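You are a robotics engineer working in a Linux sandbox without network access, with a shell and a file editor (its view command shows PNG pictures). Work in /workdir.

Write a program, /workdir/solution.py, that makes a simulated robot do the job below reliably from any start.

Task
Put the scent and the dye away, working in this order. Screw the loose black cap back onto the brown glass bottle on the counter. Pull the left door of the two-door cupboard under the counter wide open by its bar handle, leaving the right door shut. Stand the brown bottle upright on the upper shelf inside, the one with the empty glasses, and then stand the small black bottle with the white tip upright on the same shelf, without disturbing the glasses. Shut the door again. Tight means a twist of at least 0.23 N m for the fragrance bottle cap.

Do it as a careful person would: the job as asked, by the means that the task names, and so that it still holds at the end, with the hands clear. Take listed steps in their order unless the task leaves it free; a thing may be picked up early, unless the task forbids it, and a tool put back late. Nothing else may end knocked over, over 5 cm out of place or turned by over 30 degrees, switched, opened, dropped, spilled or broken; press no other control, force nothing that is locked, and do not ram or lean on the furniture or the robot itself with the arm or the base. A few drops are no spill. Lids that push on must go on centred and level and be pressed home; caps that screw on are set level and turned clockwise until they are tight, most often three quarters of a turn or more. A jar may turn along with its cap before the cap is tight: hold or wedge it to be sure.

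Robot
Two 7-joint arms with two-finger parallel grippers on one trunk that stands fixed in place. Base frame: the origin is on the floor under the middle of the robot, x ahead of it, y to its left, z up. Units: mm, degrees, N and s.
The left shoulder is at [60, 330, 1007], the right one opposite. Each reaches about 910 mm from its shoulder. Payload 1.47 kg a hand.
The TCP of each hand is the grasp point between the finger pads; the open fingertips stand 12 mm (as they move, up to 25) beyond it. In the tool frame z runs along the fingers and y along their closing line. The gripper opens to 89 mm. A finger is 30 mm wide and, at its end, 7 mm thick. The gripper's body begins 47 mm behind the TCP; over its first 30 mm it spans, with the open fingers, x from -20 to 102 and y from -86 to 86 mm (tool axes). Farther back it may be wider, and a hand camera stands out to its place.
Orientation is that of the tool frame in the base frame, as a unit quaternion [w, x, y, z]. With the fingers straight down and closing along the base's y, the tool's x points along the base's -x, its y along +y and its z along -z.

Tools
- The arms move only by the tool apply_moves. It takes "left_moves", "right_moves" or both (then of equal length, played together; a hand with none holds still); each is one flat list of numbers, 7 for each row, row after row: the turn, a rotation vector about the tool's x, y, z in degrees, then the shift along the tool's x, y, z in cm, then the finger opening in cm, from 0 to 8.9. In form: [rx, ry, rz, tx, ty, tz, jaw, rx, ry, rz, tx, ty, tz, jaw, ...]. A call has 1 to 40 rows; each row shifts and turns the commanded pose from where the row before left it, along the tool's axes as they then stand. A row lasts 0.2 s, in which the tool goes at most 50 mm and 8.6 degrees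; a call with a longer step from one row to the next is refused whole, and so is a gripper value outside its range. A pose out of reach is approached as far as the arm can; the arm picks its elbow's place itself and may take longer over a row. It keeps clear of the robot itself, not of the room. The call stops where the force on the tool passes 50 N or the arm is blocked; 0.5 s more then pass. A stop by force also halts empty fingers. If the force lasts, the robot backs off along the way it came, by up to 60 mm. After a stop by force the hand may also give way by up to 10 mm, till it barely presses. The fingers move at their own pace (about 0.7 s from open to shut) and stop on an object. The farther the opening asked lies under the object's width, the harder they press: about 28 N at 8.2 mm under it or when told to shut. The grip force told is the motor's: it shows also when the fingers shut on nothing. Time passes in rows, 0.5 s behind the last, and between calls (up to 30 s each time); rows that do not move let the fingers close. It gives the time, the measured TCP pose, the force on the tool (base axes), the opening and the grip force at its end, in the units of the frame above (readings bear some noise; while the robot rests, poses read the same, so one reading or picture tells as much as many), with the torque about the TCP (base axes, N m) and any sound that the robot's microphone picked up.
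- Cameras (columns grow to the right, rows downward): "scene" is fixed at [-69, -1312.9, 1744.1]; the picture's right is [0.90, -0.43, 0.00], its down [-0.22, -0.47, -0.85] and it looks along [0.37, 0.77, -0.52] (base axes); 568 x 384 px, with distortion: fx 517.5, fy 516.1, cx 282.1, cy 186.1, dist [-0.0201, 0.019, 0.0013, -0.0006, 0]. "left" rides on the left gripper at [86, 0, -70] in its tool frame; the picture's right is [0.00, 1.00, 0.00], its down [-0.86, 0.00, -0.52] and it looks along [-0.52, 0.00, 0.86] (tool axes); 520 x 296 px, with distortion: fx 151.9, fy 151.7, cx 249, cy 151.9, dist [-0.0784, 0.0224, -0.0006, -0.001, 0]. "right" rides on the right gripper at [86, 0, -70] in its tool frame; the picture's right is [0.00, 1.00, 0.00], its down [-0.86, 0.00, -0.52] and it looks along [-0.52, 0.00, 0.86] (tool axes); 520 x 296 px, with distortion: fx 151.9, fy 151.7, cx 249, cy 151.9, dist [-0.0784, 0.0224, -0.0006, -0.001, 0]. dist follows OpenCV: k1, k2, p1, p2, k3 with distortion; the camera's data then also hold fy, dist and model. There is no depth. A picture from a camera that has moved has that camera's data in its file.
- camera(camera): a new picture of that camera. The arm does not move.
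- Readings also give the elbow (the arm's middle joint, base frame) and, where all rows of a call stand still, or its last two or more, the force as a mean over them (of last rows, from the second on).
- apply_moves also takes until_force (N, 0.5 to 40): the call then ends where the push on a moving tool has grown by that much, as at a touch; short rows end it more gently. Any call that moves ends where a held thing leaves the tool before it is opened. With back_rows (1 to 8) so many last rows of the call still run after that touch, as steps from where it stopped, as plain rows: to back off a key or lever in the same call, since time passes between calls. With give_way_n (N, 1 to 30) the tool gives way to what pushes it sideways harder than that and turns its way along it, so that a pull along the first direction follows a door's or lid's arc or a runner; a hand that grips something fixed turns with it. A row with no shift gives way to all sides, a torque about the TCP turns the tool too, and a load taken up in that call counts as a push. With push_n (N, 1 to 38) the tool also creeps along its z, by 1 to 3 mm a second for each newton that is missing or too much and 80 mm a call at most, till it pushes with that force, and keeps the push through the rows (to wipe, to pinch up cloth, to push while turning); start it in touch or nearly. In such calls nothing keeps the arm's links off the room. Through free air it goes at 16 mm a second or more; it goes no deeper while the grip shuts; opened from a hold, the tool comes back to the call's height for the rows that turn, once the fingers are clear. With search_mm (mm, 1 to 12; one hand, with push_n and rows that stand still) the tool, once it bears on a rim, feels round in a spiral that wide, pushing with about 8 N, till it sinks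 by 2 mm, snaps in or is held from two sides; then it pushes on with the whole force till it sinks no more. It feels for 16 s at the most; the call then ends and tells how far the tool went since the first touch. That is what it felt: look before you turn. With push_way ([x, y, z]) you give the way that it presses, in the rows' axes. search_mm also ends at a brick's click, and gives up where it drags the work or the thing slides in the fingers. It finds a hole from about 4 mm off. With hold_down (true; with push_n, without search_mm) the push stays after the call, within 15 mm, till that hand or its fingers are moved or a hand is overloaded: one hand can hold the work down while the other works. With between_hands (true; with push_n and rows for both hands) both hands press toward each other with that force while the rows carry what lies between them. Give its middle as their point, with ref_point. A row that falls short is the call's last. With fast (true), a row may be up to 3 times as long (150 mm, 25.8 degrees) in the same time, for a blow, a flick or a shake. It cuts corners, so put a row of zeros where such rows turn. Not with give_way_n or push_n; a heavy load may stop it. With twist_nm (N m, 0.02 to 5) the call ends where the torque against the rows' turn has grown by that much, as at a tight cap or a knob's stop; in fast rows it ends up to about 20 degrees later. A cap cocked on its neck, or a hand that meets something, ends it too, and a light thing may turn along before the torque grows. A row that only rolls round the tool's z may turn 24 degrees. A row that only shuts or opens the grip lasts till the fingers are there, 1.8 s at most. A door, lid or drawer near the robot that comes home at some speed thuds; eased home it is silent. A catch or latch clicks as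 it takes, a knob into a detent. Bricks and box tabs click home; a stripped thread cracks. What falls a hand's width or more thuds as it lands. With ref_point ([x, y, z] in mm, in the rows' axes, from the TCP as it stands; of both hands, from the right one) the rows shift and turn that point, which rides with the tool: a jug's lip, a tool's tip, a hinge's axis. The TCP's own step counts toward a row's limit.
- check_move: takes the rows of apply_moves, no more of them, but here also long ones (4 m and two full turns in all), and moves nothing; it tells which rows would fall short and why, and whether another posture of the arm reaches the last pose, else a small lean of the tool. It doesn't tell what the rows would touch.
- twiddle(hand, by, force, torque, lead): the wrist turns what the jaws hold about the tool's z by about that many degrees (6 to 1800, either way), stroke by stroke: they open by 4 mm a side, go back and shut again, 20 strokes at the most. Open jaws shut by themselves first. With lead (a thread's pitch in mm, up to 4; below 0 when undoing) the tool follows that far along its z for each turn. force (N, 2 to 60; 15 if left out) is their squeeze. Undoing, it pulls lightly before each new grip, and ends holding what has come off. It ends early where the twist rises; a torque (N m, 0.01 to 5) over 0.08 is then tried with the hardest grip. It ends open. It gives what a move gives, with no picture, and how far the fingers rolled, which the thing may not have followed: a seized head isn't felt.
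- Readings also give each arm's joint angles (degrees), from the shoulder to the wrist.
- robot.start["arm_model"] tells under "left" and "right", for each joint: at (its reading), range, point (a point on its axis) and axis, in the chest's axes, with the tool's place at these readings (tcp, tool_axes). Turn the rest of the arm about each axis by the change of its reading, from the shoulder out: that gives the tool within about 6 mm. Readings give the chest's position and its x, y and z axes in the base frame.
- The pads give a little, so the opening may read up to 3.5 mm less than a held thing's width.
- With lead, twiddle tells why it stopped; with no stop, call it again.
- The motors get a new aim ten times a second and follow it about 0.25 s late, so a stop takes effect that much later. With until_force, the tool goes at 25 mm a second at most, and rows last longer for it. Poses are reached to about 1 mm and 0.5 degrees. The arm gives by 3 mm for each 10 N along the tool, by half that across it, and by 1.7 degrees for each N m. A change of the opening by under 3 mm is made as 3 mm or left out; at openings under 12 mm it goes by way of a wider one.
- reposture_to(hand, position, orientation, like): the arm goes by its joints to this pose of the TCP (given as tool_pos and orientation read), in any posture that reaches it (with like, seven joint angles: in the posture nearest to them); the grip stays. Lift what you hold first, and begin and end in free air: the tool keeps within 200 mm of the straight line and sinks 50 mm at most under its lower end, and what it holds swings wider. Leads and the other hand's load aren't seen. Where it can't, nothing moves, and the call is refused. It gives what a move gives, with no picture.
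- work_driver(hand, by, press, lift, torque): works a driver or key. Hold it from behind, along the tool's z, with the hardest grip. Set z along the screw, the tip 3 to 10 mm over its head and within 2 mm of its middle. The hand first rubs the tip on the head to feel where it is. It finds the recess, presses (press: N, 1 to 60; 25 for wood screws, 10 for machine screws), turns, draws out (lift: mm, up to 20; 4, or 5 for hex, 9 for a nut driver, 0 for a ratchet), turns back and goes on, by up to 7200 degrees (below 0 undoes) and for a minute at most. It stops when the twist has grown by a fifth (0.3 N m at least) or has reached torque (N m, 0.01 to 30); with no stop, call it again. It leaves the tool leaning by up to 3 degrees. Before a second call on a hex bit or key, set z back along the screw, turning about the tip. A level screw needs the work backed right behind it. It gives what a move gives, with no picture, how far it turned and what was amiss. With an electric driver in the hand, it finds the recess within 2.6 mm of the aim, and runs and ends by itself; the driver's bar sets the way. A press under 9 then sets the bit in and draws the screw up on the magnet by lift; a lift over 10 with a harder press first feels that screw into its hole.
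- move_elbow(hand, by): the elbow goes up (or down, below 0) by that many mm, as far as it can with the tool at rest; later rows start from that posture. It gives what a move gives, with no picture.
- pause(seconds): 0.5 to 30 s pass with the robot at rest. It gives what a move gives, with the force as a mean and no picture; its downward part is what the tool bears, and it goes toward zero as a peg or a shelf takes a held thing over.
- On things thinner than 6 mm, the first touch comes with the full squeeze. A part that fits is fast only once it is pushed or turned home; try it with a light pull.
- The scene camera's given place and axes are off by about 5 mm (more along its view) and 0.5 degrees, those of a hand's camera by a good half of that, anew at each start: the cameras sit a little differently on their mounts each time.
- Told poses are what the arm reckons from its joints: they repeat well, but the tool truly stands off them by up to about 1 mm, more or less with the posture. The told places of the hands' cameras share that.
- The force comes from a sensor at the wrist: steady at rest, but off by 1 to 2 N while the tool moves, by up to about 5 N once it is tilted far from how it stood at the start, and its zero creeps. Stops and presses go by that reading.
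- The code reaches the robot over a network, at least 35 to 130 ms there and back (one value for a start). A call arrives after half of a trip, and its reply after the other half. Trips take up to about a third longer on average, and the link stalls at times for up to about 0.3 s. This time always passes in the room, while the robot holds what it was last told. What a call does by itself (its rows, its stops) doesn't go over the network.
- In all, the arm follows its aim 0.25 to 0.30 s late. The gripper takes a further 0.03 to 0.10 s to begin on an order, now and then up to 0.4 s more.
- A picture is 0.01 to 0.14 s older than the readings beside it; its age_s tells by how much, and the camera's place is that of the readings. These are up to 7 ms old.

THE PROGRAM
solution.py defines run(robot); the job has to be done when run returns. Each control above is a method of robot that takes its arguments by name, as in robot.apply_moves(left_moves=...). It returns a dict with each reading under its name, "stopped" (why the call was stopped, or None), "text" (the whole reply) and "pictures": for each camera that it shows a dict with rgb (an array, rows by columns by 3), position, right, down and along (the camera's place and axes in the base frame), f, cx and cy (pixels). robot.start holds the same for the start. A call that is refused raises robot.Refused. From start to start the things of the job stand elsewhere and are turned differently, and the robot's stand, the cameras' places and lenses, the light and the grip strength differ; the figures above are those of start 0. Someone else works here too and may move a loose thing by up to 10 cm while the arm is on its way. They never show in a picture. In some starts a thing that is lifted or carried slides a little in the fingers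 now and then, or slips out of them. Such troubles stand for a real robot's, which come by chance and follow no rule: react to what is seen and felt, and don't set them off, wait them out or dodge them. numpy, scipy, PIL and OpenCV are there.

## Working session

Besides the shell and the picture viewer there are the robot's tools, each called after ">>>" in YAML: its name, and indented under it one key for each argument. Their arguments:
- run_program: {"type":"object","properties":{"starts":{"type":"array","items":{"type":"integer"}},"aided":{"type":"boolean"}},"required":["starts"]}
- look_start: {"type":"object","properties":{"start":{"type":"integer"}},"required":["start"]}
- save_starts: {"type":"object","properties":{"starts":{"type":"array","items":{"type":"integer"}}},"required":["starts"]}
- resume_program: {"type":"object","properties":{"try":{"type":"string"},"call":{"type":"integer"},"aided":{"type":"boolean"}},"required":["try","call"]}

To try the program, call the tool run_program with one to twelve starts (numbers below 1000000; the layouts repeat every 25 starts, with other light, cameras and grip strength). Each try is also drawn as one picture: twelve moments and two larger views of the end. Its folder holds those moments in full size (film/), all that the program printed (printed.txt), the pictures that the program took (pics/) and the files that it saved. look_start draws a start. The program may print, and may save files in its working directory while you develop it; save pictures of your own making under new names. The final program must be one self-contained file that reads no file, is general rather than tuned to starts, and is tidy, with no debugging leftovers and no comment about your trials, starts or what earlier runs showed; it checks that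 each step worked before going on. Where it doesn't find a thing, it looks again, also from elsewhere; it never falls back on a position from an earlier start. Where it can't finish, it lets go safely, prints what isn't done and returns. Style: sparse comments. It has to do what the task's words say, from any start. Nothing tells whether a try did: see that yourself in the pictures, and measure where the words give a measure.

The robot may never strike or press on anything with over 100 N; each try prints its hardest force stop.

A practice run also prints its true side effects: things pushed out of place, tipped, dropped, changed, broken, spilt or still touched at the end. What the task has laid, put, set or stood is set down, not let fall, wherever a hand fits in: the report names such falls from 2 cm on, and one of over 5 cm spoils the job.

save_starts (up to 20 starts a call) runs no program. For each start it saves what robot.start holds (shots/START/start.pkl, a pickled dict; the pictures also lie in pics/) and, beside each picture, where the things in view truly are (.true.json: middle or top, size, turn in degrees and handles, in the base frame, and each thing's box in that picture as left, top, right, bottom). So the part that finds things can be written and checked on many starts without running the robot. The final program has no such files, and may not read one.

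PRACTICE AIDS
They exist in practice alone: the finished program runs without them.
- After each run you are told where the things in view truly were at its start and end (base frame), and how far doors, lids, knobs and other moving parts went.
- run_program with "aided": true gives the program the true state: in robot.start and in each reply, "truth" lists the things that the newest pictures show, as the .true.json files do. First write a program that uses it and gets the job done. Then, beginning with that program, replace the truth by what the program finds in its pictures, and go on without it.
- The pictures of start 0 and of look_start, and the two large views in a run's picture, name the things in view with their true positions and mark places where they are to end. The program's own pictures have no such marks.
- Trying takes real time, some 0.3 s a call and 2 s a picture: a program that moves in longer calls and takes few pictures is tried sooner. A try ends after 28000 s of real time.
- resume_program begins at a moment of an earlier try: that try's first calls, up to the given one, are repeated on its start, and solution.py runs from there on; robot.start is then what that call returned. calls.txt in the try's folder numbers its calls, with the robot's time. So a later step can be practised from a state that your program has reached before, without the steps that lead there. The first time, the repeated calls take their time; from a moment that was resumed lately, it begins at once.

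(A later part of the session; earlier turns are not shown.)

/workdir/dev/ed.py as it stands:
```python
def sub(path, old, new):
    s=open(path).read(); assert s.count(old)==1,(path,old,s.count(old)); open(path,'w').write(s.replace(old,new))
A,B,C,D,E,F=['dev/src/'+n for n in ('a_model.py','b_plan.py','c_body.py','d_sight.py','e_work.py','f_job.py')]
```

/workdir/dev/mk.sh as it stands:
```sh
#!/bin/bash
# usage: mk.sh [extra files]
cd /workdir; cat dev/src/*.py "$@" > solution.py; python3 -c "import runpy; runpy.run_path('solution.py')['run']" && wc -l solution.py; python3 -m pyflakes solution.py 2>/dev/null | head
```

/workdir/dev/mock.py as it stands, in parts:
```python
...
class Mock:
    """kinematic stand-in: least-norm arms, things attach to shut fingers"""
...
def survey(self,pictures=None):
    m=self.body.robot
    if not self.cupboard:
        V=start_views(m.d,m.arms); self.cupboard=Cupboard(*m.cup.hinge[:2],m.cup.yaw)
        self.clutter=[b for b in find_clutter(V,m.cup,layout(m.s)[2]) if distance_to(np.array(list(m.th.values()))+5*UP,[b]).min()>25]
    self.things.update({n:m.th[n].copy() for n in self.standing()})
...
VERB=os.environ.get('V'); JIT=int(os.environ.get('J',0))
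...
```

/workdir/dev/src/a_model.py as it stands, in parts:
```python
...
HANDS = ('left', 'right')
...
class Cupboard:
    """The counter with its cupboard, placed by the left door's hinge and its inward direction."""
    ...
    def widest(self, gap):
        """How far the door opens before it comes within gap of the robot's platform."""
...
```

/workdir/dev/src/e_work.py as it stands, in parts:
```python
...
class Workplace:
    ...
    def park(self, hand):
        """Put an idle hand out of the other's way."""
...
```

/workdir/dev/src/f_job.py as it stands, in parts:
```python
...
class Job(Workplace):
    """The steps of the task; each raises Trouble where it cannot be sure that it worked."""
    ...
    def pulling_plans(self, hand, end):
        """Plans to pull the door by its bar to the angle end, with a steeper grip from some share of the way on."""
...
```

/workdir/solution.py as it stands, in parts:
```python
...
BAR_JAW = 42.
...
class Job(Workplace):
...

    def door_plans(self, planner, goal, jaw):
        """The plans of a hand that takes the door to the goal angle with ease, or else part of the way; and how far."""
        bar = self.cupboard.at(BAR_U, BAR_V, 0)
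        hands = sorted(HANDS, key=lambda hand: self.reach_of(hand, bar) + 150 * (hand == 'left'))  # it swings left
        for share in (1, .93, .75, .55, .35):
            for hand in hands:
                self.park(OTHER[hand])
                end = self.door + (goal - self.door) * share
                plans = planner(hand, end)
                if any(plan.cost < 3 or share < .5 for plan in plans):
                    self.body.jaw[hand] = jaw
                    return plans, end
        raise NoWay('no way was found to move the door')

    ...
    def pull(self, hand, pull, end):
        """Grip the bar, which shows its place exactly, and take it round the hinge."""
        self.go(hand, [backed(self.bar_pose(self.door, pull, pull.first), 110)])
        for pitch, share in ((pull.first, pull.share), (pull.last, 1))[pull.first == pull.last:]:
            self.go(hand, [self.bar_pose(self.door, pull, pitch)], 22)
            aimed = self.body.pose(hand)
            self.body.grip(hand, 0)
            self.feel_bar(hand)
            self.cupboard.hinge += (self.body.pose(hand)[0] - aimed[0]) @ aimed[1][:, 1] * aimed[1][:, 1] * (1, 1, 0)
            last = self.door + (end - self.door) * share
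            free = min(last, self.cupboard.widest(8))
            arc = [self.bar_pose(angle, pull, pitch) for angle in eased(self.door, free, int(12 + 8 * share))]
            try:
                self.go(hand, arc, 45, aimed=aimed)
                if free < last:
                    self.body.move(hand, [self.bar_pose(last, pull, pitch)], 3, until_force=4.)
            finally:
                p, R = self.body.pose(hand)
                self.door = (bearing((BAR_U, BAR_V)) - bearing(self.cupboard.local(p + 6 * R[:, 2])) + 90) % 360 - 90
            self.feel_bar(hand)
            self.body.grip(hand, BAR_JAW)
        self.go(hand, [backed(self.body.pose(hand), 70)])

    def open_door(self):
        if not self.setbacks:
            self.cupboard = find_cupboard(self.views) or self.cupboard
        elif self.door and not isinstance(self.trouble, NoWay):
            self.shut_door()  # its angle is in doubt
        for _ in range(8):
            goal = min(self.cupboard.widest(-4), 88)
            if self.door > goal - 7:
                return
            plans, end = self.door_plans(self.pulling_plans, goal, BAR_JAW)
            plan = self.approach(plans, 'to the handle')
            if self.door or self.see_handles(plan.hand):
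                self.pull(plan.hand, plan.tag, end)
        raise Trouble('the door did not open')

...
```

View /workdir/runs/046_start207/film.png

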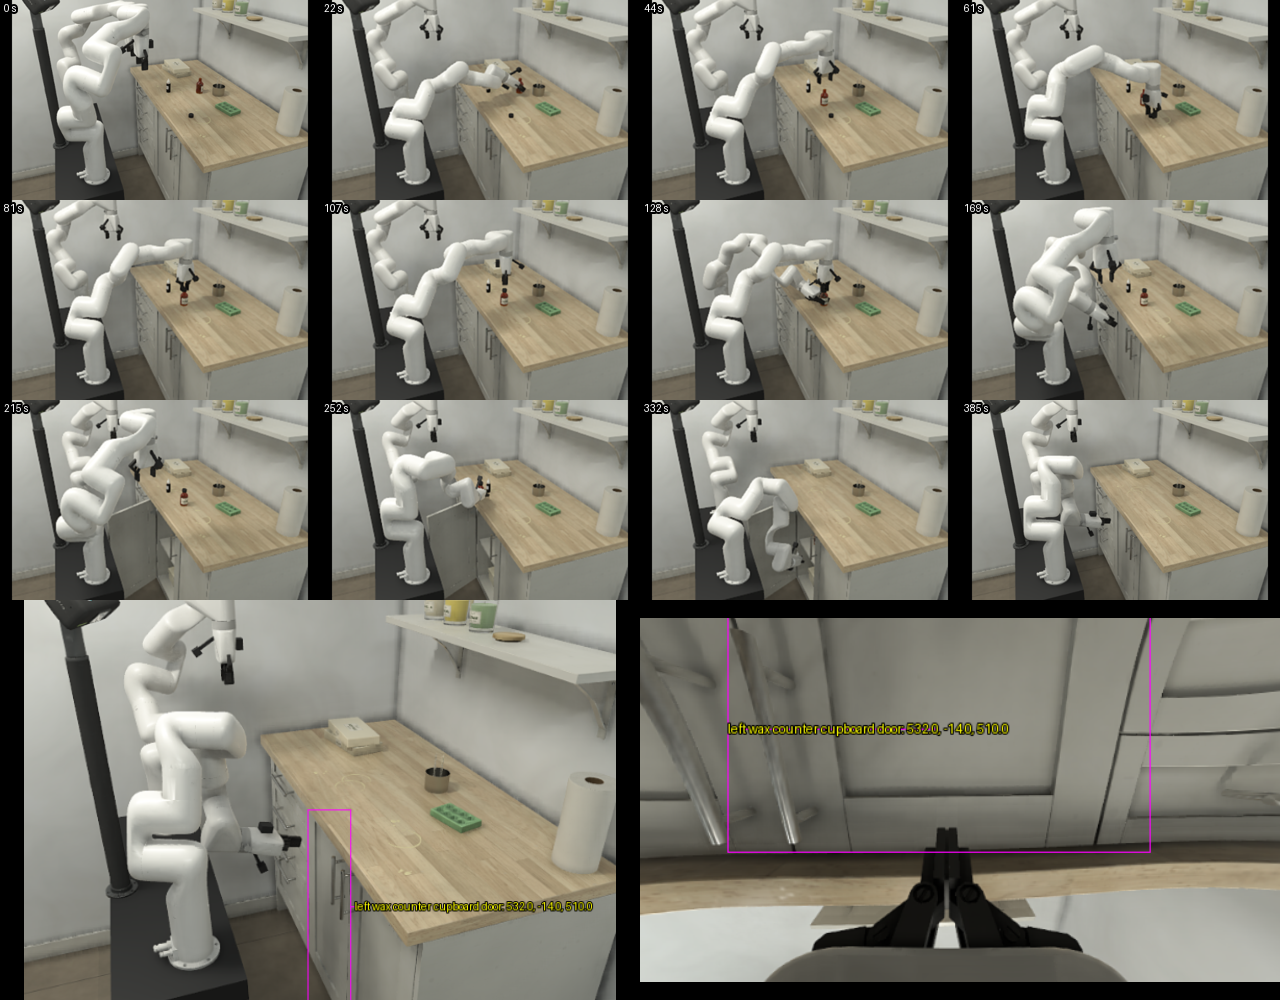

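```bash
cd /workdir; ls runs/046_start207; cut -c1-170 runs/046_start207/calls.txt | sed -n 60,115p; cat dev/mock.py | head -120
```

```text
calls.txt
film
film.png
pics
printed.txt
solution.py
60 124.0 s apply_moves
61 125.3 s apply_moves
62 126.7 s apply_moves
63 128.0 s apply_moves
64 129.4 s apply_moves
65 130.7 s apply_moves
66 131.7 s apply_moves
67 134.0 s apply_moves
68 135.0 s apply_moves
69 136.1 s apply_moves
70 143.6 s apply_moves
71 149.7 s apply_moves
72 169.0 s apply_moves
73 169.1 s camera
74 169.9 s apply_moves
75 172.3 s apply_moves
76 173.5 s apply_moves
77 177.1 s apply_moves
78 179.0 s apply_moves
79 181.1 s apply_moves
80 182.2 s apply_moves
81 186.8 s apply_moves
82 188.2 s apply_moves
83 189.3 s apply_moves
84 194.2 s apply_moves
85 214.8 s apply_moves
86 215.8 s reposture_to
87 218.0 s apply_moves
88 219.1 s reposture_to
89 221.5 s apply_moves
90 222.5 s reposture_to
91 225.3 s apply_moves
92 226.3 s reposture_to
93 230.9 s apply_moves
94 231.9 s reposture_to
95 232.8 s apply_moves
96 233.6 s apply_moves
97 233.6 s camera
98 236.0 s apply_moves
99 236.1 s camera
100 238.9 s apply_moves
101 240.6 s apply_moves
102 240.6 s camera
103 242.3 s apply_moves
104 242.4 s camera
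105 247.8 s apply_moves
106 248.9 s reposture_to
107 251.3 s apply_moves
108 252.3 s reposture_to
109 253.4 s reposture_to
110 254.4 s reposture_to
111 255.4 s reposture_to
112 257.2 s apply_moves
113 258.2 s reposture_to
114 259.2 s reposture_to
115 263.3 s apply_moves
exec(open('dev/off.py').read())
import types, traceback, os
class Refused(Exception): pass
class Mock:
    """kinematic stand-in: least-norm arms, things attach to shut fingers"""
    Refused=Refused
    def __init__(s,start,jitter=0):
        s.d,s.cup,s.th,s.arms=layout(start); s.start=s.d
        rng=np.random.default_rng(start+1000*jitter)
        if jitter:
            for n in s.th:
                for k in range(50):
                    f=s.th[n]+np.r_[rng.uniform(-1,1,2)*80,0]
                    if s.cup.bears(f,22) and all(np.linalg.norm(f-g)>62 for m,g in s.th.items() if m!=n) and s.cup.local(f)[0]<340: s.th[n]=f; break
        s.q={h:np.radians(s.d[h+'_joint angles']) for h in HANDS}; s.w={h:89. for h in HANDS}; s.held={h:None for h in HANDS}
        s.t=0; s.n=0; s.door=0; s.pics=0; s.notes=[]; s.capped=False; s.rep=0; s.maxdoor=0; s.gap=(99,0); s.lean=0
    def reply(s,stopped=None):
        r={'stopped':stopped,'text':'','time_s':round(s.t,1)}; s.n+=1
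        for h in HANDS:
            (p,),(R,)=s.arms[h].poses(s.q[h]); x,y,z,w=Rotation.from_matrix(R).as_quat()
            r.update({h+'_tool_pos':p.round(1).tolist(),h+'_orientation':[w,x,y,z],h+'_joint angles':np.degrees(s.q[h]).round(1).tolist(),h+'_gripper_width':s.w[h],h+'_force':[0,0,s.fz(h)],h+'_wrist_torque':[0,0,getattr(s,'tq',0)],h+'_grip_force':0})
        return r
    def fz(s,h):
        if not(s.held[h] and s.held[h][0]=='cap' and np.linalg.norm((s.th['cap']-s.th['bottle'])[:2])<8): return 0
        z=s.th['cap'][2]-TOP-90
        if z<1.1: s.seated=True
        return 4 if z<-1.5 else -1.3 if z>1.5 and getattr(s,'seated',0) else 0
    def carry(s,h):
        (p,),(R,)=s.arms[h].poses(s.q[h])
        g=Space(s.arms[h],s.w[h],s.cup.blocks()+s.cup.door_blocks(s.door,['bar','door']),Space(s.arms[OTHER[h]],s.w[OTHER[h]],[]).balls(s.q[OTHER[h]])).gaps(s.q[h])[0]
        s.gap=min(s.gap,(round(float(g[:2].min()),1),s.n,int(g[:2].argmin())))
        if g[:2].min()<-8 and VERB:
            sp=Space(s.arms[h],s.w[h],[]); X=sp.centres(s.q[h]); bl=s.cup.blocks()+s.cup.door_blocks(s.door); dd=np.array([distance_to(X,[b])[0]-sp.radius for b in bl])[:,8:]; k,i=np.unravel_index(dd.argmin(),dd.shape); print("   HIT",s.n,g.round(),"block",k,"link",sp.link[8+i],dd.min().round(),np.degrees(s.q[h]).round())
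        if s.held[h] and s.held[h][0]=='bar':
            s.door=(bearing((BAR_U, BAR_V)) - bearing(s.cup.local(p + 6 * R[:, 2])) + 90) % 360 - 90; s.maxdoor=max(s.maxdoor,s.door)
        elif not s.held[h] and s.w[h]==0:
            for x in (-15,15):
                t=s.cup.local(p+R@(x,0,24.2)); a=(-bearing(t))%360-90
                if t[2]<868 and 120<np.hypot(*t[:2])<385 and s.door-8<a<s.door: s.door=max(a,0); s.firm=a<-.5
        elif s.held[h]:
            s.th[s.held[h][0]]=p+R@s.held[h][1]; s.lean=max(s.lean,np.degrees(np.arccos(min(1,(R@s.held[h][2])[2]))))
    def apply_moves(s,left_moves=None,right_moves=None,until_force=None,twist_nm=None,push_n=None):
        h='left' if left_moves else 'right'; rows=np.reshape(left_moves or right_moves,(-1,7)); a=s.arms[h]
        (p,),(R,)=a.poses(s.q[h]); s.t+=.6; stop=None
        for r in rows:
            roll=not r[[0,1,3,4,5]].any()
            assert np.linalg.norm(r[3:6])<=5 and np.linalg.norm(r[:3])<=(24 if roll else 8.6) and 0<=r[6]<=8.9,r
            p=p+R@r[3:6]*10; R=R@Rotation.from_rotvec(r[:3],degrees=True).as_matrix(); s.t+=.2
            q,miss=a.solve(s.q[h],p,R,6); s.q[h]=q[0]
            if miss[0]>3: s.notes.append(f'short{s.n}')
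            if r[6]==0 and not s.held[h] and s.w[h]>0:
                s.t+=.5; s.w[h]=0
                for n,f in s.th.items():
                    if np.linalg.norm((p+24*R[:,2]*(n=='cap')-f)[:2])<14 and -5<p[2]-f[2]<125:
                        s.w[h]=28. if p[2]-f[2]>105 else 2*SIZE[n][0]-1; s.held[h]=(n,R.T@(f-p),R.T@UP)
                if np.linalg.norm((p+6*R[:,2]-s.cup.at(BAR_U,BAR_V,0,s.door))[:2])<10 and p[2]<840: s.w[h]=11.6; s.held[h]=('bar',)
            elif r[6]>0: s.held[h]=None; s.w[h]=r[6]*10; s.tq=0
            s.carry(h)
            if until_force and getattr(s,'firm',0): stop='force'; s.firm=0; break
            if until_force and s.held[h]:
                n=s.held[h][0]
                if n=='bar': hit=s.door>s.cup.widest(-1)
                else:
                    f=s.th[n]; hit=f[2]<(SHELF if f[2]<700 else TOP+90 if n=='cap' and np.linalg.norm((f-s.th['bottle'])[:2])<8 else TOP)+1
                if hit: stop='force'; break
        if push_n: s.th.pop('cap'); s.held[h]=None; s.capped=True
        if twist_nm: stop='torque'; s.tq=.5
        return s.reply(stop)
    def reposture_to(s,hand,position,orientation,like):
        s.q[hand]=np.radians(like); s.t+=1.1; s.rep+=1; s.carry(hand); return s.reply()
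    def pause(s,seconds): s.t+=seconds; return s.reply()
def survey(self,pictures=None):
    m=self.body.robot
    if not self.cupboard:
        V=start_views(m.d,m.arms); self.cupboard=Cupboard(*m.cup.hinge[:2],m.cup.yaw)
        self.clutter=[b for b in find_clutter(V,m.cup,layout(m.s)[2]) if distance_to(np.array(list(m.th.values()))+5*UP,[b]).min()>25]
    self.things.update({n:m.th[n].copy() for n in self.standing()})
def look(self,hand,wanted,again=True): self.body.robot.pics+=1; return True
def see(self,hand): self.body.robot.pics+=1; return True
Job.survey,Job.look,Job.see_handles=survey,look,see
find_cupboard=lambda v:None
SLIP=float(os.environ.get('S',0))
class Eye:
    def __init__(s,j,h): s.j,s.h=j,h; j.body.robot.pics+=1
    def find_upright(s,*a): return np.zeros(3),1.
    def fit_outline(s,*a):
        L,m=s.j.load[s.h],s.j.body.robot; x=getattr(L,'x',np.zeros(4))
        if RNG.random()<SLIP*(.3 if not hasattr(L,'x') else 1):
            x=x+(RNG.uniform(2,8),RNG.uniform(0,8)*(L.gripped[1][0]>.3),0,0); f,u=L.slid(x); m.held[s.h]=(L.name,f,u); m.carry(s.h); m.notes.append(f'slip{x[0]:.0f}/{x[1]:.0f}')
        L.x=x; return x,1.
Job.view=lambda self,h,pictures=None: Eye(self,h)
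_att=Job.attempt; _app=Job.approach; _fetch=Job.fetch
def attempt(self,action,*a):
    m=self.body.robot; t=m.t; r=_att(self,action,*a); m.notes.append(f'[{m.t-t:.0f}]'); return r
def approach(self,plans,purpose):
    m=self.body.robot; t=m.t; p=_app(self,plans,purpose)
    if VERB: print(f'   {p.hand} {purpose} n{len(plans)} cost {p.cost:.1f} lead {bool(p.lead)} dt {m.t-t:.0f} tag {np.round(p.tag) if p.tag is not None else ""} q {np.degrees(p.joints[0]).round()} #{m.n}')
    if p.cost>4: m.notes.append(f'{purpose}:{p.cost:.1f}')
    return p
def fetch(self,name,merit):
    _fetch(self,name,merit); self.body.robot.notes.append(f'fetch-{name}')
Job.attempt,Job.approach,Job.fetch=attempt,approach,fetch
VERB=os.environ.get('V'); JIT=int(os.environ.get('J',0))
for st in map(int,sys.argv[1:]):
    m=Mock(st,JIT); m.s=st; t=time.time()
    import io,contextlib
    buf=io.StringIO()
    try:
        with contextlib.redirect_stdout(sys.stdout if VERB else buf): run(m)
    except Exception: traceback.print_exc()
    print(st,buf.getvalue().replace('\n',' '),f'sim {m.t:.0f} calls {m.n} rep {m.rep} pics {m.pics} door {m.maxdoor:.0f}/{m.door:.0f} gap {m.gap} lean {m.lean:.0f} cpu {time.time()-t:.0f}',*m.notes[:22],flush=True)
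```

```bash
cd /workdir; cat dev/off.py | head -40; cat > dev/t14.py <<'E'
src=open('dev/mock.py').read().split("VERB=os.environ")[0]
exec(src); VERB=None
for st in map(int,sys.argv[1:]):
    m=Mock(st); m.s=st; j=Job(m); j.survey(); j.loose.remove('cap'); j.things.pop('cap')
    c0=j.cupboard
    for h in HANDS: j.park(h)
    for dx,dy,dyaw in ((0,0,0),(-6,0,0),(6,0,0),(0,8,.5),(0,-8,-.5)):
        j.cupboard=Cupboard(c0.hinge[0]+dx,c0.hinge[1]+dy,c0.yaw+dyaw); j.door=0.
        goal=min(j.cupboard.widest(-4),88); out=[]
        for h in ('right','left'):
            t=time.time(); P=j.pulling_plans(h,goal); b=min(P,key=lambda p:p.cost) if P else None
            out.append(f"{h[0]} n{len(P)} {b and round(b.cost,1)} {b and tuple(b.tag)} {time.time()-t:.0f}s")
        print(st,(dx,dy,dyaw),goal,*out,flush=True)
E
export OMP_NUM_THREADS=1 OPENBLAS_NUM_THREADS=1; (timeout 560 python3 dev/t14.py 7 10 5 > /tmp/a.txt 2>&1 &  timeout 560 python3 dev/t14.py 13 23 > /tmp/b.txt 2>&1; wait); cat /tmp/a.txt /tmp/b.txt
```

```text
import pickle, json, time, sys, glob
for f in sorted(glob.glob('dev/src/[a-z]_*.py')): exec(open(f).read())
np.set_printoptions(precision=1,suppress=True,linewidth=200)
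def layout(s):
    d=pickle.load(open(f'shots/{s}/start.pkl','rb')); T={}
    for c in ['scene','right','left']:
        for t in json.load(open(f'shots/{s}/pics/000_{c}.true.json'))['things']: T.setdefault(t['name'],t)
    door=T['left wax counter cupboard door']; piv=np.array(door['pivot']); h=np.array(door['handles'][0])
    yaw=round((bearing(h-piv)-bearing([BAR_U,BAR_V])+180)%360-180)
    cup=Cupboard(piv[0],piv[1],yaw)
    th={'bottle':np.r_[T['lemon fragrance bottle']['centre'][:2],TOP],'dye':np.r_[T['dye bottle']['centre'][:2],TOP],'cap':cup.at(87,-399,TOP)}
    arms={h:Arm(d['arm_model'][h],np.array(d['chest position'])) for h in HANDS}
    return d,cup,th,arms

def start_views(d,arms):
    balls=np.vstack([Space(arms[h],d[h+'_gripper_width'],[]).balls(np.radians(d[h+'_joint angles'])) for h in HANDS])
    for h in HANDS:
        p,R=arms[h].poses(np.radians(d[h+'_joint angles'])); balls=np.vstack([balls]+[[*(p[0]+R[0]@(0,y,-64)),24] for y in range(-40,41,10)])
    return [View(d['pictures'][c],balls) for c in ('scene','left','right')]

from PIL import Image
CAM_AXES=np.array([[0,1,0],[-.856,0,-.517],[-.517,0,.856]])
def runview(path,jaw=76):
    d=json.load(open(path+'.json')); d['rgb']=np.array(Image.open(path+'.png').convert('RGB'))
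    if 'scene' in path: return View(d,[])
    A=np.array([d['right'],d['down'],d['along']]); R=A.T@CAM_AXES; p=np.array(d['position'])-R@(86,0,-70)
    own=np.vstack([np.array(PALM)+(0,0,0,3),finger_balls(jaw),[(0,y,-64,24) for y in range(-40,41,10)]])
    return View(d,np.c_[p+own[:,:3]@R.T,own[:,3]])
7 (0, 0, 0) 72.0 r n17 3.1 (0, 1, 180, 42, 88, 819, 0.4) 3s l n21 2.9 (0, 1, 180, 42, 88, 819, 0.4) 4s
7 (-6, 0, 0) 69.25 r n43 2.7 (-45, 1, 180, 40, 40, 765, 0.4) 3s l n36 3.0 (0, 1, 180, 42, 88, 819, 0.4) 5s
7 (6, 0, 0) 75.25 r n41 2.8 (-15, 0, 180, 40, 52, 765, 0.4) 3s l n21 2.8 (0, 1, 180, 42, 88, 819, 0.4) 4s
7 (0, 8, 0.5) 72.5 r n29 2.8 (0, 1, 180, 42, 75, 819, 0.2) 3s l n21 3.3 (0, 1, 0, 42, 75, 819, 0.4) 6s
7 (0, -8, -0.5) 71.5 r n37 2.8 (-45, 1, 180, 40, 40, 765, 0.4) 4s l n25 3.1 (0, 1, 180, 33, 88, 819, 0.4) 4s
10 (0, 0, 0) 72.0 r n111 1.9 (0, 1, 180, 42, 88, 819, 0.2) 2s l n9 4.2 (-45, 1, 180, 40, 40, 765, 0.4) 4s
10 (-6, 0, 0) 69.25 r n74 1.7 (0, 1, 180, 42, 88, 819, 0.4) 2s l n1 4.3 (-45, 1, 180, 40, 40, 765, 0.4) 3s
10 (6, 0, 0) 75.25 r n80 2.3 (0, 1, 180, 42, 88, 819, 0.2) 2s l n3 4.4 (-45, 1, 180, 20, 20, 765, 0.4) 4s
10 (0, 8, 0.5) 72.5 r n94 2.1 (0, 1, 180, 42, 88, 819, 0.2) 3s l n3 4.9 (-45, 1, 180, 20, 20, 765, 0.4) 4s
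10 (0, -8, -0.5) 71.5 r n99 1.7 (0, 1, 180, 42, 88, 819, 0.4) 2s l n6 4.2 (-45, 1, 180, 40, 40, 765, 0.4) 3s
5 (0, 0, 0) 88 r n2 4.0 (0, 1, 180, 33, 88, 819, 0.4) 1s l n0 None None 5s
5 (-6, 0, 0) 88 r n4 4.3 (0, 1, 180, 24, 88, 819, 0.4) 1s l n0 None None 5s
5 (6, 0, 0) 88 r n1 3.7 (0, 1, 180, 33, 88, 819, 0.4) 1s l n0 None None 5s
5 (0, 8, 0.5) 88 r n0 None None 1s l n0 None None 5s
5 (0, -8, -0.5) 88 r n5 3.8 (0, 1, 0, 33, 88, 819, 0.4) 1s l n0 None None 5s
13 (0, 0, 0) 72.0 r n25 3.0 (0, 1, 180, 42, 88, 819, 0.4) 2s l n25 2.9 (0, 1, 180, 42, 88, 819, 0.4) 5s
13 (-6, 0, 0) 69.25 r n44 2.7 (-45, 1, 180, 40, 40, 765, 0.4) 3s l n26 2.9 (0, 1, 180, 42, 88, 819, 0.4) 4s
13 (6, 0, 0) 75.25 r n26 2.8 (-15, 0, 180, 40, 52, 765, 0.4) 2s l n12 3.0 (0, 1, 0, 42, 88, 819, 0.4) 5s
13 (0, 8, 0.5) 72.5 r n25 3.0 (-15, 0, 180, 40, 52, 765, 0.4) 3s l n21 2.8 (0, 1, 180, 42, 88, 819, 0.4) 5s
13 (0, -8, -0.5) 71.5 r n47 2.8 (-45, 1, 180, 40, 40, 765, 0.4) 3s l n25 3.1 (0, 1, 180, 42, 88, 819, 0.4) 4s
23 (0, 0, 0) 72.0 r n100 1.8 (0, 1, 180, 42, 88, 819, 0.2) 3s l n5 4.6 (-45, 1, 180, 20, 20, 765, 0.4) 5s
23 (-6, 0, 0) 69.25 r n75 1.7 (0, 1, 180, 42, 88, 819, 0.4) 2s l n0 None None 4s
23 (6, 0, 0) 75.25 r n151 2.1 (0, 1, 180, 42, 88, 819, 0.4) 3s l n5 4.5 (-45, 1, 0, 20, 20, 765, 0.4) 4s
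23 (0, 8, 0.5) 72.5 r n105 1.9 (0, 1, 180, 42, 88, 819, 0.2) 3s l n3 4.8 (-45, 1, 0, 20, 20, 765, 0.4) 4s
23 (0, -8, -0.5) 71.5 r n101 1.7 (0, 1, 180, 42, 88, 819, 0.4) 3s l n4 4.8 (-45, 1, 0, 20, 20, 765, 0.4) 4s
```

```bash
cd /workdir; cp solution.py dev/good_046.py; cp -r dev/src dev/src_v5; for d in runs/03[67]_start* runs/04[345]_start*; do s=${d##*start}; l=$((s%25)); case $l in 7|10|13|23) echo "== $d L$l"; grep -n "survey" $d/log.txt | head -1 | cut -c1-80; grep -A14 "to the handle" $d/log.txt | grep -E "to the handle|until_force" | cut -c1-220; grep -B1 -A1 "until_force': 4.0" $d/log.txt | grep -E "w1[01]\." | cut -c1-200;; esac; done 2>/dev/null | head -90
```

```text
== runs/036_start13 L13
1:   survey (array([523.5, 176.2,   0. ]), -0.1) {'bottle': [648.8, -33.0], 'dye
  > right to the handle n201 cost 1.9 lead True tag [  0.   1.   0.  42.  88. 819.   0.] q [  63.  -33.  -34.  167. -101.   38.  113.] dev 0.5
   #90 t175.6 apply_ r9 {'until_force': 4.0} p[180.2, 100.0, 826.0] F[4.2, 0.8, 4.4] T[-0.09, 0.01, 0.06] w12.0/26 
== runs/037_start48 L23
2:   survey (array([524.7, 278.3,   0. ]), 0.3) {'bottle': [859.9, -67.7], 'dye'
  > right to the handle n94 cost 2.4 lead False tag [  0.   1. 180.  42.  88. 819.   0.] q [ 29. -13.  17. 153. -85.  29. -60.] dev 2.7
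   #166 t321.4 apply_ r11 {'until_force': 4.0} p[181.2, 199.9, 825.0] F[4.0, 1.2, 3.1] T[-0.06, -0.02, -0.08] w12.0/27 stopped in row 11 (right hand): the force on the tool changed by as mu
== runs/043_start63 L13
2:   survey (array([525.7, 176.9,   0. ]), -0.2) {'bottle': [665.8, -40.0], 'dye
  > left to the handle n28 cost 3.0 lead False tag [  0.   1.   0.  42.  88. 819.   0.] q [ 53.  57.  42.  73.  93. -78. -65.] dev 1.7
   #88 t191.0 apply_ l10 {'until_force': 4.0} p[185.0, 86.4, 824.3] F[0.2, -1.1, -0.2] T[0.17, -0.06, -0.05] w12.0/28 stopped in row 3 (left hand): the force on the tool changed by as much
== runs/044_start107 L7
2:   survey (array([525.2, 180.8,   0. ]), 0.0) {'bottle': [806.7, 53.1], 'dye':
  > left to the handle n29 cost 2.9 lead False tag [  0.   1. 180.  42.  88. 819.   0.] q [ 50.  58.  46.  75.  90. -80. 116.] dev 1.2
   #120 t251.7 apply_ l10 {'until_force': 4.0} p[180.6, 101.9, 824.5] F[-3.4, -2.1, -0.1] T[0.02, -0.08, 0.0] w12.0/28 stopped in row 9 (left hand): the force on the tool changed by as much
== runs/044_start110 L10
2:   survey (array([522.9, 279.9,   0. ]), -0.2) {'bottle': [875.5, -13.7], 'dye
  > right to the handle n90 cost 2.2 lead True tag [  0.   1.   0.  42.  88. 819.   0.] q [ 13. -15.  32. 153. -82.  26. 120.] dev 1.0
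   #83 t165.9 apply_ r11 {'until_force': 4.0} p[180.5, 200.8, 825.0] F[-0.9, 0.1, -0.2] T[-0.02, -0.05, -0.02] w12.1/28 stopped in row 9 (right hand): the force on the tool changed by as muc
```

```bash
cd /workdir; python3 - <<'E'
exec(open('dev/ed.py').read())
sub(F, "    def door_plans(self, planner, goal, jaw):", "    def door_plans(self, planner, goal, jaw, ease=3.):")
sub(F, "if any(plan.cost < 3 or share < .5 for plan in plans):", "if any(plan.cost < ease or share < .5 for plan in plans):")
sub(F, "3, until_force=4.)\n            finally:", "3, until_force=7.)\n            finally:")
sub(F, "goal = min(self.cupboard.widest(-4), 88)", "goal = min(self.cupboard.widest(-6), 88)")
sub(F, "plans, end = self.door_plans(self.pulling_plans, goal, BAR_JAW)", "plans, end = self.door_plans(self.pulling_plans, goal, BAR_JAW, 3. if goal > 80 else 4.)")
E
dev/mk.sh; diff dev/good_046.py solution.py
```

```text
2093 solution.py
1865c1865
<     def door_plans(self, planner, goal, jaw):
---
>     def door_plans(self, planner, goal, jaw, ease=3.):
1874c1874
<                 if any(plan.cost < 3 or share < .5 for plan in plans):
---
>                 if any(plan.cost < ease or share < .5 for plan in plans):
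1906c1906
<                     self.body.move(hand, [self.bar_pose(last, pull, pitch)], 3, until_force=4.)
---
>                     self.body.move(hand, [self.bar_pose(last, pull, pitch)], 3, until_force=7.)
1920c1920
<             goal = min(self.cupboard.widest(-4), 88)
---
>             goal = min(self.cupboard.widest(-6), 88)
1923c1923
<             plans, end = self.door_plans(self.pulling_plans, goal, BAR_JAW)
---
>             plans, end = self.door_plans(self.pulling_plans, goal, BAR_JAW, 3. if goal > 80 else 4.)
```

>>> run_program:
  starts: [232,213,223,238,212,214,215,216,217,218,219,220]

```text
start 232: the program ran to its end; ended at 431 s after 196 calls; force stops 0; side effects: none; picture: runs/047_start232/film.png
truly, at the start (base frame, mm): lemon fragrance bottle middle [801.0, 54.0, 960.0], turned 74.0 degrees; left wax counter cupboard door middle [532.0, -13.0, 510.0], turned to 0.0 degrees (shut 0.0, open 94.0); dye bottle middle [610.0, 131.0, 954.0], turned -90.0 degrees; dropper cap middle [610.0, 131.0, 989.0], turned -90.0 degrees; fragrance bottle cap middle [610.0, -220.0, 919.0], turned -90.0 degrees
truly, at the end (base frame, mm): lemon fragrance bottle middle [656.0, 66.0, 569.0], turned 137.0 degrees; left wax counter cupboard door middle [532.0, -13.0, 510.0], turned to -0.0 degrees (shut 0.0, open 94.0); dye bottle middle [598.0, 25.0, 564.0], turned -126.0 degrees; dropper cap middle [598.0, 25.0, 599.0], turned -126.0 degrees; fragrance bottle cap middle [656.0, 66.0, 615.0], turned -80.0 degrees
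truly, parts that move: left wax counter cupboard door turns from 0 (shut) to 94 (open) degrees: 0 at the start, 0 to 70.9 on the way, -0 at the end; top wax counter drawer slides from 0 (shut) to 475 (open) mm: 0 at the start, 0 to 0 on the way, 0 at the end; right wax counter cupboard door turns from 0 (shut) to 94 (open) degrees: 0 at the start, 0 to 0 on the way, 0 at the end; second wax counter drawer slides from 0 (shut) to 475 (open) mm: 0 at the start, 0 to 0 on the way, 0 at the end; third wax counter drawer slides from 0 (shut) to 475 (open) mm: 0 at the start, 0 to 0 on the way, 0 at the end
Done.

start 213: the program ran to its end; ended at 362 s after 159 calls; force stops 0; side effects: none; picture: runs/047_start213/film.png
truly, at the start (base frame, mm): lemon fragrance bottle middle [662.0, -41.0, 960.0], turned 48.0 degrees; left wax counter cupboard door middle [532.0, -13.0, 510.0], turned to 0.0 degrees (shut 0.0, open 94.0); dye bottle middle [679.0, 30.0, 954.0], turned -90.0 degrees; fragrance bottle cap middle [610.0, -220.0, 919.0], turned -90.0 degrees
truly, at the end (base frame, mm): lemon fragrance bottle middle [596.0, 64.0, 569.0], turned 105.0 degrees; left wax counter cupboard door middle [532.0, -13.0, 510.0], turned to -0.0 degrees (shut 0.0, open 94.0); dye bottle middle [598.0, -96.0, 564.0], turned -69.0 degrees; fragrance bottle cap middle [596.0, 64.0, 615.0], turned -44.0 degrees; dropper cap middle [598.0, -96.0, 599.0], turned -69.0 degrees
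truly, parts that move: left wax counter cupboard door turns from 0 (shut) to 94 (open) degrees: 0 at the start, 0 to 70.9 on the way, -0 at the end; right wax counter cupboard door turns from 0 (shut) to 94 (open) degrees: 0 at the start, 0 to 0 on the way, 0 at the end; second wax counter drawer slides from 0 (shut) to 475 (open) mm: 0 at the start, 0 to 0 on the way, 0 at the end; third wax counter drawer slides from 0 (shut) to 475 (open) mm: 0 at the start, 0 to 0 on the way, 0 at the end; top wax counter drawer slides from 0 (shut) to 475 (open) mm: 0 at the start, 0 to 0 on the way, 0 at the end
Done.

start 223: the program ran to its end; ended at 323 s after 128 calls; force stops 0; side effects: none; picture: runs/047_start223/film.png
truly, at the start (base frame, mm): lemon fragrance bottle middle [855.0, -69.0, 960.0], turned 174.0 degrees; left wax counter cupboard door middle [532.0, 86.0, 510.0], turned to 0.0 degrees (shut 0.0, open 94.0); dye bottle middle [610.0, 86.0, 954.0], turned -90.0 degrees; dropper cap middle [610.0, 86.0, 989.0], turned -90.0 degrees; fragrance bottle cap middle [610.0, -120.0, 919.0], turned -90.0 degrees
truly, at the end (base frame, mm): lemon fragrance bottle middle [594.0, 165.0, 569.0], turned -41.0 degrees; left wax counter cupboard door middle [532.0, 86.0, 510.0], turned to -0.0 degrees (shut 0.0, open 94.0); dye bottle middle [597.0, -36.0, 564.0], turned -86.0 degrees; fragrance bottle cap middle [594.0, 165.0, 615.0], turned 6.0 degrees; dropper cap middle [597.0, -36.0, 599.0], turned -86.0 degrees
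truly, parts that move: left wax counter cupboard door turns from 0 (shut) to 94 (open) degrees: 0 at the start, 0 to 70.9 on the way, -0 at the end; right wax counter cupboard door turns from 0 (shut) to 94 (open) degrees: 0 at the start, 0 to 0 on the way, 0 at the end; second wax counter drawer slides from 0 (shut) to 475 (open) mm: 0 at the start, 0 to 0 on the way, 0 at the end; third wax counter drawer slides from 0 (shut) to 475 (open) mm: 0 at the start, 0 to 0 on the way, 0 at the end; top wax counter drawer slides from 0 (shut) to 475 (open) mm: 0 at the start, 0 to 0 on the way, 0 at the end
Done.

start 238: the program ran to its end; ended at 338 s after 150 calls; force stops 0; side effects: none; picture: runs/047_start238/film.png
truly, at the start (base frame, mm): lemon fragrance bottle middle [662.0, -41.0, 960.0], turned 48.0 degrees; left wax counter cupboard door middle [532.0, -14.0, 510.0], turned to 0.0 degrees (shut 0.0, open 94.0); dye bottle middle [679.0, 30.0, 954.0], turned -90.0 degrees; dropper cap middle [679.0, 30.0, 989.0], turned -90.0 degrees; fragrance bottle cap middle [610.0, -220.0, 919.0], turned -90.0 degrees
truly, at the end (base frame, mm): lemon fragrance bottle middle [596.0, -92.0, 569.0], turned 115.0 degrees; left wax counter cupboard door middle [532.0, -14.0, 510.0], turned to -0.0 degrees (shut 0.0, open 94.0); dye bottle middle [597.0, 66.0, 564.0], turned -61.0 degrees; dropper cap middle [597.0, 66.0, 599.0], turned -61.0 degrees; fragrance bottle cap middle [596.0, -92.0, 615.0], turned -36.0 degrees
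truly, parts that move: left wax counter cupboard door turns from 0 (shut) to 94 (open) degrees: 0 at the start, 0 to 70.9 on the way, -0 at the end; right wax counter cupboard door turns from 0 (shut) to 94 (open) degrees: 0 at the start, 0 to 0 on the way, 0 at the end; top wax counter drawer slides from 0 (shut) to 475 (open) mm: 0 at the start, 0 to 0 on the way, 0 at the end; second wax counter drawer slides from 0 (shut) to 475 (open) mm: 0 at the start, 0 to 0 on the way, 0 at the end; third wax counter drawer slides from 0 (shut) to 475 (open) mm: 0 at the start, 0 to 0 on the way, 0 at the end
Done.

start 212: the program ran to its end; ended at 356 s after 151 calls; force stops 0; side effects: none; picture: runs/047_start212/film.png
truly, at the start (base frame, mm): lemon fragrance bottle middle [651.0, -342.0, 960.0], turned 99.0 degrees; left wax counter cupboard door middle [632.0, -14.0, 510.0], turned to 0.0 degrees (shut 0.0, open 94.0); dye bottle middle [710.0, -32.0, 954.0], turned -90.0 degrees; dropper cap middle [710.0, -32.0, 989.0], turned -90.0 degrees
truly, at the end (base frame, mm): left wax counter cupboard door middle [632.0, -14.0, 510.0], turned to -0.0 degrees (shut 0.0, open 94.0); dye bottle middle [697.0, -55.0, 564.0], turned -93.0 degrees; dropper cap middle [697.0, -55.0, 599.0], turned -93.0 degrees
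truly, parts that move: left wax counter cupboard door turns from 0 (shut) to 94 (open) degrees: 0 at the start, 0 to 87.7 on the way, -0 at the end; right wax counter cupboard door turns from 0 (shut) to 94 (open) degrees: 0 at the start, 0 to 0 on the way, 0 at the end; second wax counter drawer slides from 0 (shut) to 475 (open) mm: 0 at the start, 0 to 0 on the way, 0 at the end; third wax counter drawer slides from 0 (shut) to 475 (open) mm: 0 at the start, 0 to 0 on the way, 0 at the end; top wax counter drawer slides from 0 (shut) to 475 (open) mm: 0 at the start, 0 to 0 on the way, 0 at the end
Trouble: the right hand was stopped (stopped in row 3 (right hand): the held thing left the tool; the commanded pose is now the measured one).
Done.

start 214: the program ran to its end; ended at 369 s after 148 calls; force stops 0; side effects: none; picture: runs/047_start214/film.png
truly, at the start (base frame, mm): lemon fragrance bottle middle [909.0, 134.0, 960.0], turned 141.0 degrees; left wax counter cupboard door middle [632.0, -14.0, 510.0], turned to 0.0 degrees (shut 0.0, open 94.0); dye bottle middle [710.0, 130.0, 954.0], turned -90.0 degrees; dropper cap middle [710.0, 130.0, 989.0], turned -90.0 degrees
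truly, at the end (base frame, mm): lemon fragrance bottle middle [695.0, 64.0, 569.0], turned 122.0 degrees; left wax counter cupboard door middle [632.0, -14.0, 510.0], turned to -0.0 degrees (shut 0.0, open 94.0); dye bottle middle [697.0, -57.0, 564.0], turned -105.0 degrees; fragrance bottle cap middle [695.0, 64.0, 615.0], turned -79.0 degrees
truly, parts that move: left wax counter cupboard door turns from 0 (shut) to 94 (open) degrees: 0 at the start, 0 to 88.2 on the way, -0 at the end; top wax counter drawer slides from 0 (shut) to 475 (open) mm: 0 at the start, 0 to 0 on the way, 0 at the end; second wax counter drawer slides from 0 (shut) to 475 (open) mm: 0 at the start, 0 to 0 on the way, 0 at the end; right wax counter cupboard door turns from 0 (shut) to 94 (open) degrees: 0 at the start, 0 to 0 on the way, 0 at the end; third wax counter drawer slides from 0 (shut) to 475 (open) mm: 0 at the start, 0 to 0 on the way, 0 at the end
Done.

start 215: the program ran to its end; ended at 327 s after 130 calls; force stops 0; side effects: none; picture: runs/047_start215/film.png
truly, at the start (base frame, mm): lemon fragrance bottle middle [676.0, -356.0, 960.0], turned -57.0 degrees; left wax counter cupboard door middle [632.0, -14.0, 510.0], turned to 0.0 degrees (shut 0.0, open 94.0); dye bottle middle [710.0, -24.0, 954.0], turned -90.0 degrees
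truly, at the end (base frame, mm): lemon fragrance bottle middle [701.0, 63.0, 569.0], turned 92.0 degrees; left wax counter cupboard door middle [632.0, -14.0, 510.0], turned to -0.0 degrees (shut 0.0, open 94.0); dye bottle middle [699.0, -58.0, 564.0], turned -82.0 degrees; dropper cap middle [699.0, -58.0, 599.0], turned -82.0 degrees
truly, parts that move: left wax counter cupboard door turns from 0 (shut) to 94 (open) degrees: 0 at the start, 0 to 88 on the way, -0 at the end; right wax counter cupboard door turns from 0 (shut) to 94 (open) degrees: 0 at the start, 0 to 0 on the way, 0 at the end; second wax counter drawer slides from 0 (shut) to 475 (open) mm: 0 at the start, 0 to 0 on the way, 0 at the end; third wax counter drawer slides from 0 (shut) to 475 (open) mm: 0 at the start, 0 to 0 on the way, 0 at the end; top wax counter drawer slides from 0 (shut) to 475 (open) mm: 0 at the start, 0 to 0 on the way, 0 at the end
Done.

start 216: the program ran to its end; ended at 333 s after 132 calls; force stops 0; side effects: none; picture: runs/047_start216/film.png
truly, at the start (base frame, mm): lemon fragrance bottle middle [881.0, -25.0, 960.0], turned 67.0 degrees; left wax counter cupboard door middle [632.0, 36.0, 510.0], turned to 0.0 degrees (shut 0.0, open 94.0); dye bottle middle [679.0, 80.0, 954.0], turned -90.0 degrees; dropper cap middle [679.0, 80.0, 989.0], turned -90.0 degrees; fragrance bottle cap middle [710.0, -170.0, 919.0], turned -90.0 degrees
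truly, at the end (base frame, mm): lemon fragrance bottle middle [698.0, -83.0, 569.0], turned 118.0 degrees; left wax counter cupboard door middle [632.0, 36.0, 510.0], turned to -0.0 degrees (shut 0.0, open 94.0); dye bottle middle [698.0, 35.0, 564.0], turned -79.0 degrees; dropper cap middle [698.0, 35.0, 599.0], turned -79.0 degrees
truly, parts that move: left wax counter cupboard door turns from 0 (shut) to 94 (open) degrees: 0 at the start, 0 to 87.7 on the way, -0 at the end; right wax counter cupboard door turns from 0 (shut) to 94 (open) degrees: 0 at the start, 0 to 0 on the way, 0 at the end
Done.

start 217: the program ran to its end; ended at 356 s after 155 calls; force stops 0; side effects: none; picture: runs/047_start217/film.png
truly, at the start (base frame, mm): lemon fragrance bottle middle [468.0, -823.0, 960.0], turned 115.0 degrees; left wax counter cupboard door middle [508.0, -527.0, 510.0], turned to 0.0 degrees (shut 0.0, open 94.0); dye bottle middle [678.0, -636.0, 954.0], turned -135.0 degrees; fragrance bottle cap middle [417.0, -728.0, 919.0], turned -135.0 degrees
truly, at the end (base frame, mm): left wax counter cupboard door middle [508.0, -527.0, 510.0], turned to -0.0 degrees (shut 0.0, open 94.0); dye bottle middle [495.0, -634.0, 564.0], turned -137.0 degrees; dropper cap middle [495.0, -634.0, 599.0], turned -137.0 degrees
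truly, parts that move: left wax counter cupboard door turns from 0 (shut) to 94 (open) degrees: 0 at the start, 0 to 87.9 on the way, -0 at the end; right wax counter cupboard door turns from 0 (shut) to 94 (open) degrees: 0 at the start, 0 to 0 on the way, 0 at the end; top wax counter drawer slides from 0 (shut) to 475 (open) mm: 0 at the start, 0 to 0 on the way, 0 at the end; second wax counter drawer slides from 0 (shut) to 475 (open) mm: 0 at the start, 0 to 0 on the way, 0 at the end; third wax counter drawer slides from 0 (shut) to 475 (open) mm: 0 at the start, 0 to 0 on the way, 0 at the end
Done.

start 218: the program ran to its end; ended at 351 s after 143 calls; force stops 0; side effects: none; picture: runs/047_start218/film.png
truly, at the start (base frame, mm): lemon fragrance bottle middle [736.0, -106.0, 960.0], turned -160.0 degrees; left wax counter cupboard door middle [632.0, 37.0, 510.0], turned to 0.0 degrees (shut 0.0, open 94.0); dye bottle middle [759.0, 80.0, 954.0], turned -90.0 degrees; dropper cap middle [759.0, 80.0, 989.0], turned -90.0 degrees
truly, at the end (base frame, mm): lemon fragrance bottle middle [700.0, -48.0, 569.0], turned 167.0 degrees; left wax counter cupboard door middle [632.0, 37.0, 510.0], turned to -0.0 degrees (shut 0.0, open 94.0); dye bottle middle [698.0, 73.0, 564.0], turned -80.0 degrees; fragrance bottle cap middle [700.0, -48.0, 615.0], turned -124.0 degrees; dropper cap middle [698.0, 73.0, 599.0], turned -80.0 degrees
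truly, parts that move: left wax counter cupboard door turns from 0 (shut) to 94 (open) degrees: 0 at the start, 0 to 87.7 on the way, -0 at the end; right wax counter cupboard door turns from 0 (shut) to 94 (open) degrees: 0 at the start, 0 to 0 on the way, 0 at the end; third wax counter drawer slides from 0 (shut) to 475 (open) mm: 0 at the start, 0 to 0 on the way, 0 at the end; second wax counter drawer slides from 0 (shut) to 475 (open) mm: 0 at the start, 0 to 0 on the way, 0 at the end
Done.

start 219: the program ran to its end; ended at 365 s after 140 calls; force stops 0; side effects: none; picture: runs/047_start219/film.png
truly, at the start (base frame, mm): lemon fragrance bottle middle [718.0, -239.0, 960.0], turned -177.0 degrees; left wax counter cupboard door middle [682.0, 37.0, 510.0], turned to 0.0 degrees (shut 0.0, open 94.0); dye bottle middle [760.0, 39.0, 954.0], turned -90.0 degrees
truly, at the end (base frame, mm): left wax counter cupboard door middle [682.0, 37.0, 510.0], turned to -0.0 degrees (shut 0.0, open 94.0); dye bottle middle [747.0, 33.0, 564.0], turned -79.0 degrees; dropper cap middle [747.0, 33.0, 599.0], turned -79.0 degrees
truly, parts that move: left wax counter cupboard door turns from 0 (shut) to 94 (open) degrees: 0 at the start, 0 to 87.9 on the way, -0 at the end; right wax counter cupboard door turns from 0 (shut) to 94 (open) degrees: 0 at the start, 0 to 0 on the way, 0 at the end
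Done.

start 220: the program ran to its end; ended at 365 s after 151 calls; force stops 0; side effects: none; picture: runs/047_start220/film.png
truly, at the start (base frame, mm): lemon fragrance bottle middle [646.0, -44.0, 960.0], turned -45.0 degrees; left wax counter cupboard door middle [632.0, -14.0, 510.0], turned to 0.0 degrees (shut 0.0, open 94.0); dye bottle middle [623.0, 30.0, 954.0], turned -90.0 degrees; dropper cap middle [623.0, 30.0, 989.0], turned -90.0 degrees
truly, at the end (base frame, mm): lemon fragrance bottle middle [701.0, 68.0, 569.0], turned -28.0 degrees; left wax counter cupboard door middle [632.0, -14.0, 510.0], turned to -0.0 degrees (shut 0.0, open 94.0); dye bottle middle [702.0, -53.0, 564.0], turned -91.0 degrees; dropper cap middle [702.0, -53.0, 599.0], turned -91.0 degrees; decoration mould middle [856.0, -324.0, 921.0], turned -78.0 degrees
truly, parts that move: left wax counter cupboard door turns from 0 (shut) to 94 (open) degrees: 0 at the start, 0 to 88 on the way, -0 at the end; right wax counter cupboard door turns from 0 (shut) to 94 (open) degrees: 0 at the start, 0 to 0 on the way, 0 at the end; second wax counter drawer slides from 0 (shut) to 475 (open) mm: 0 at the start, 0 to 0 on the way, 0 at the end; third wax counter drawer slides from 0 (shut) to 475 (open) mm: 0 at the start, 0 to 0 on the way, 0 at the end; top wax counter drawer slides from 0 (shut) to 475 (open) mm: 0 at the start, 0 to 0 on the way, 0 at the end
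Done.
```

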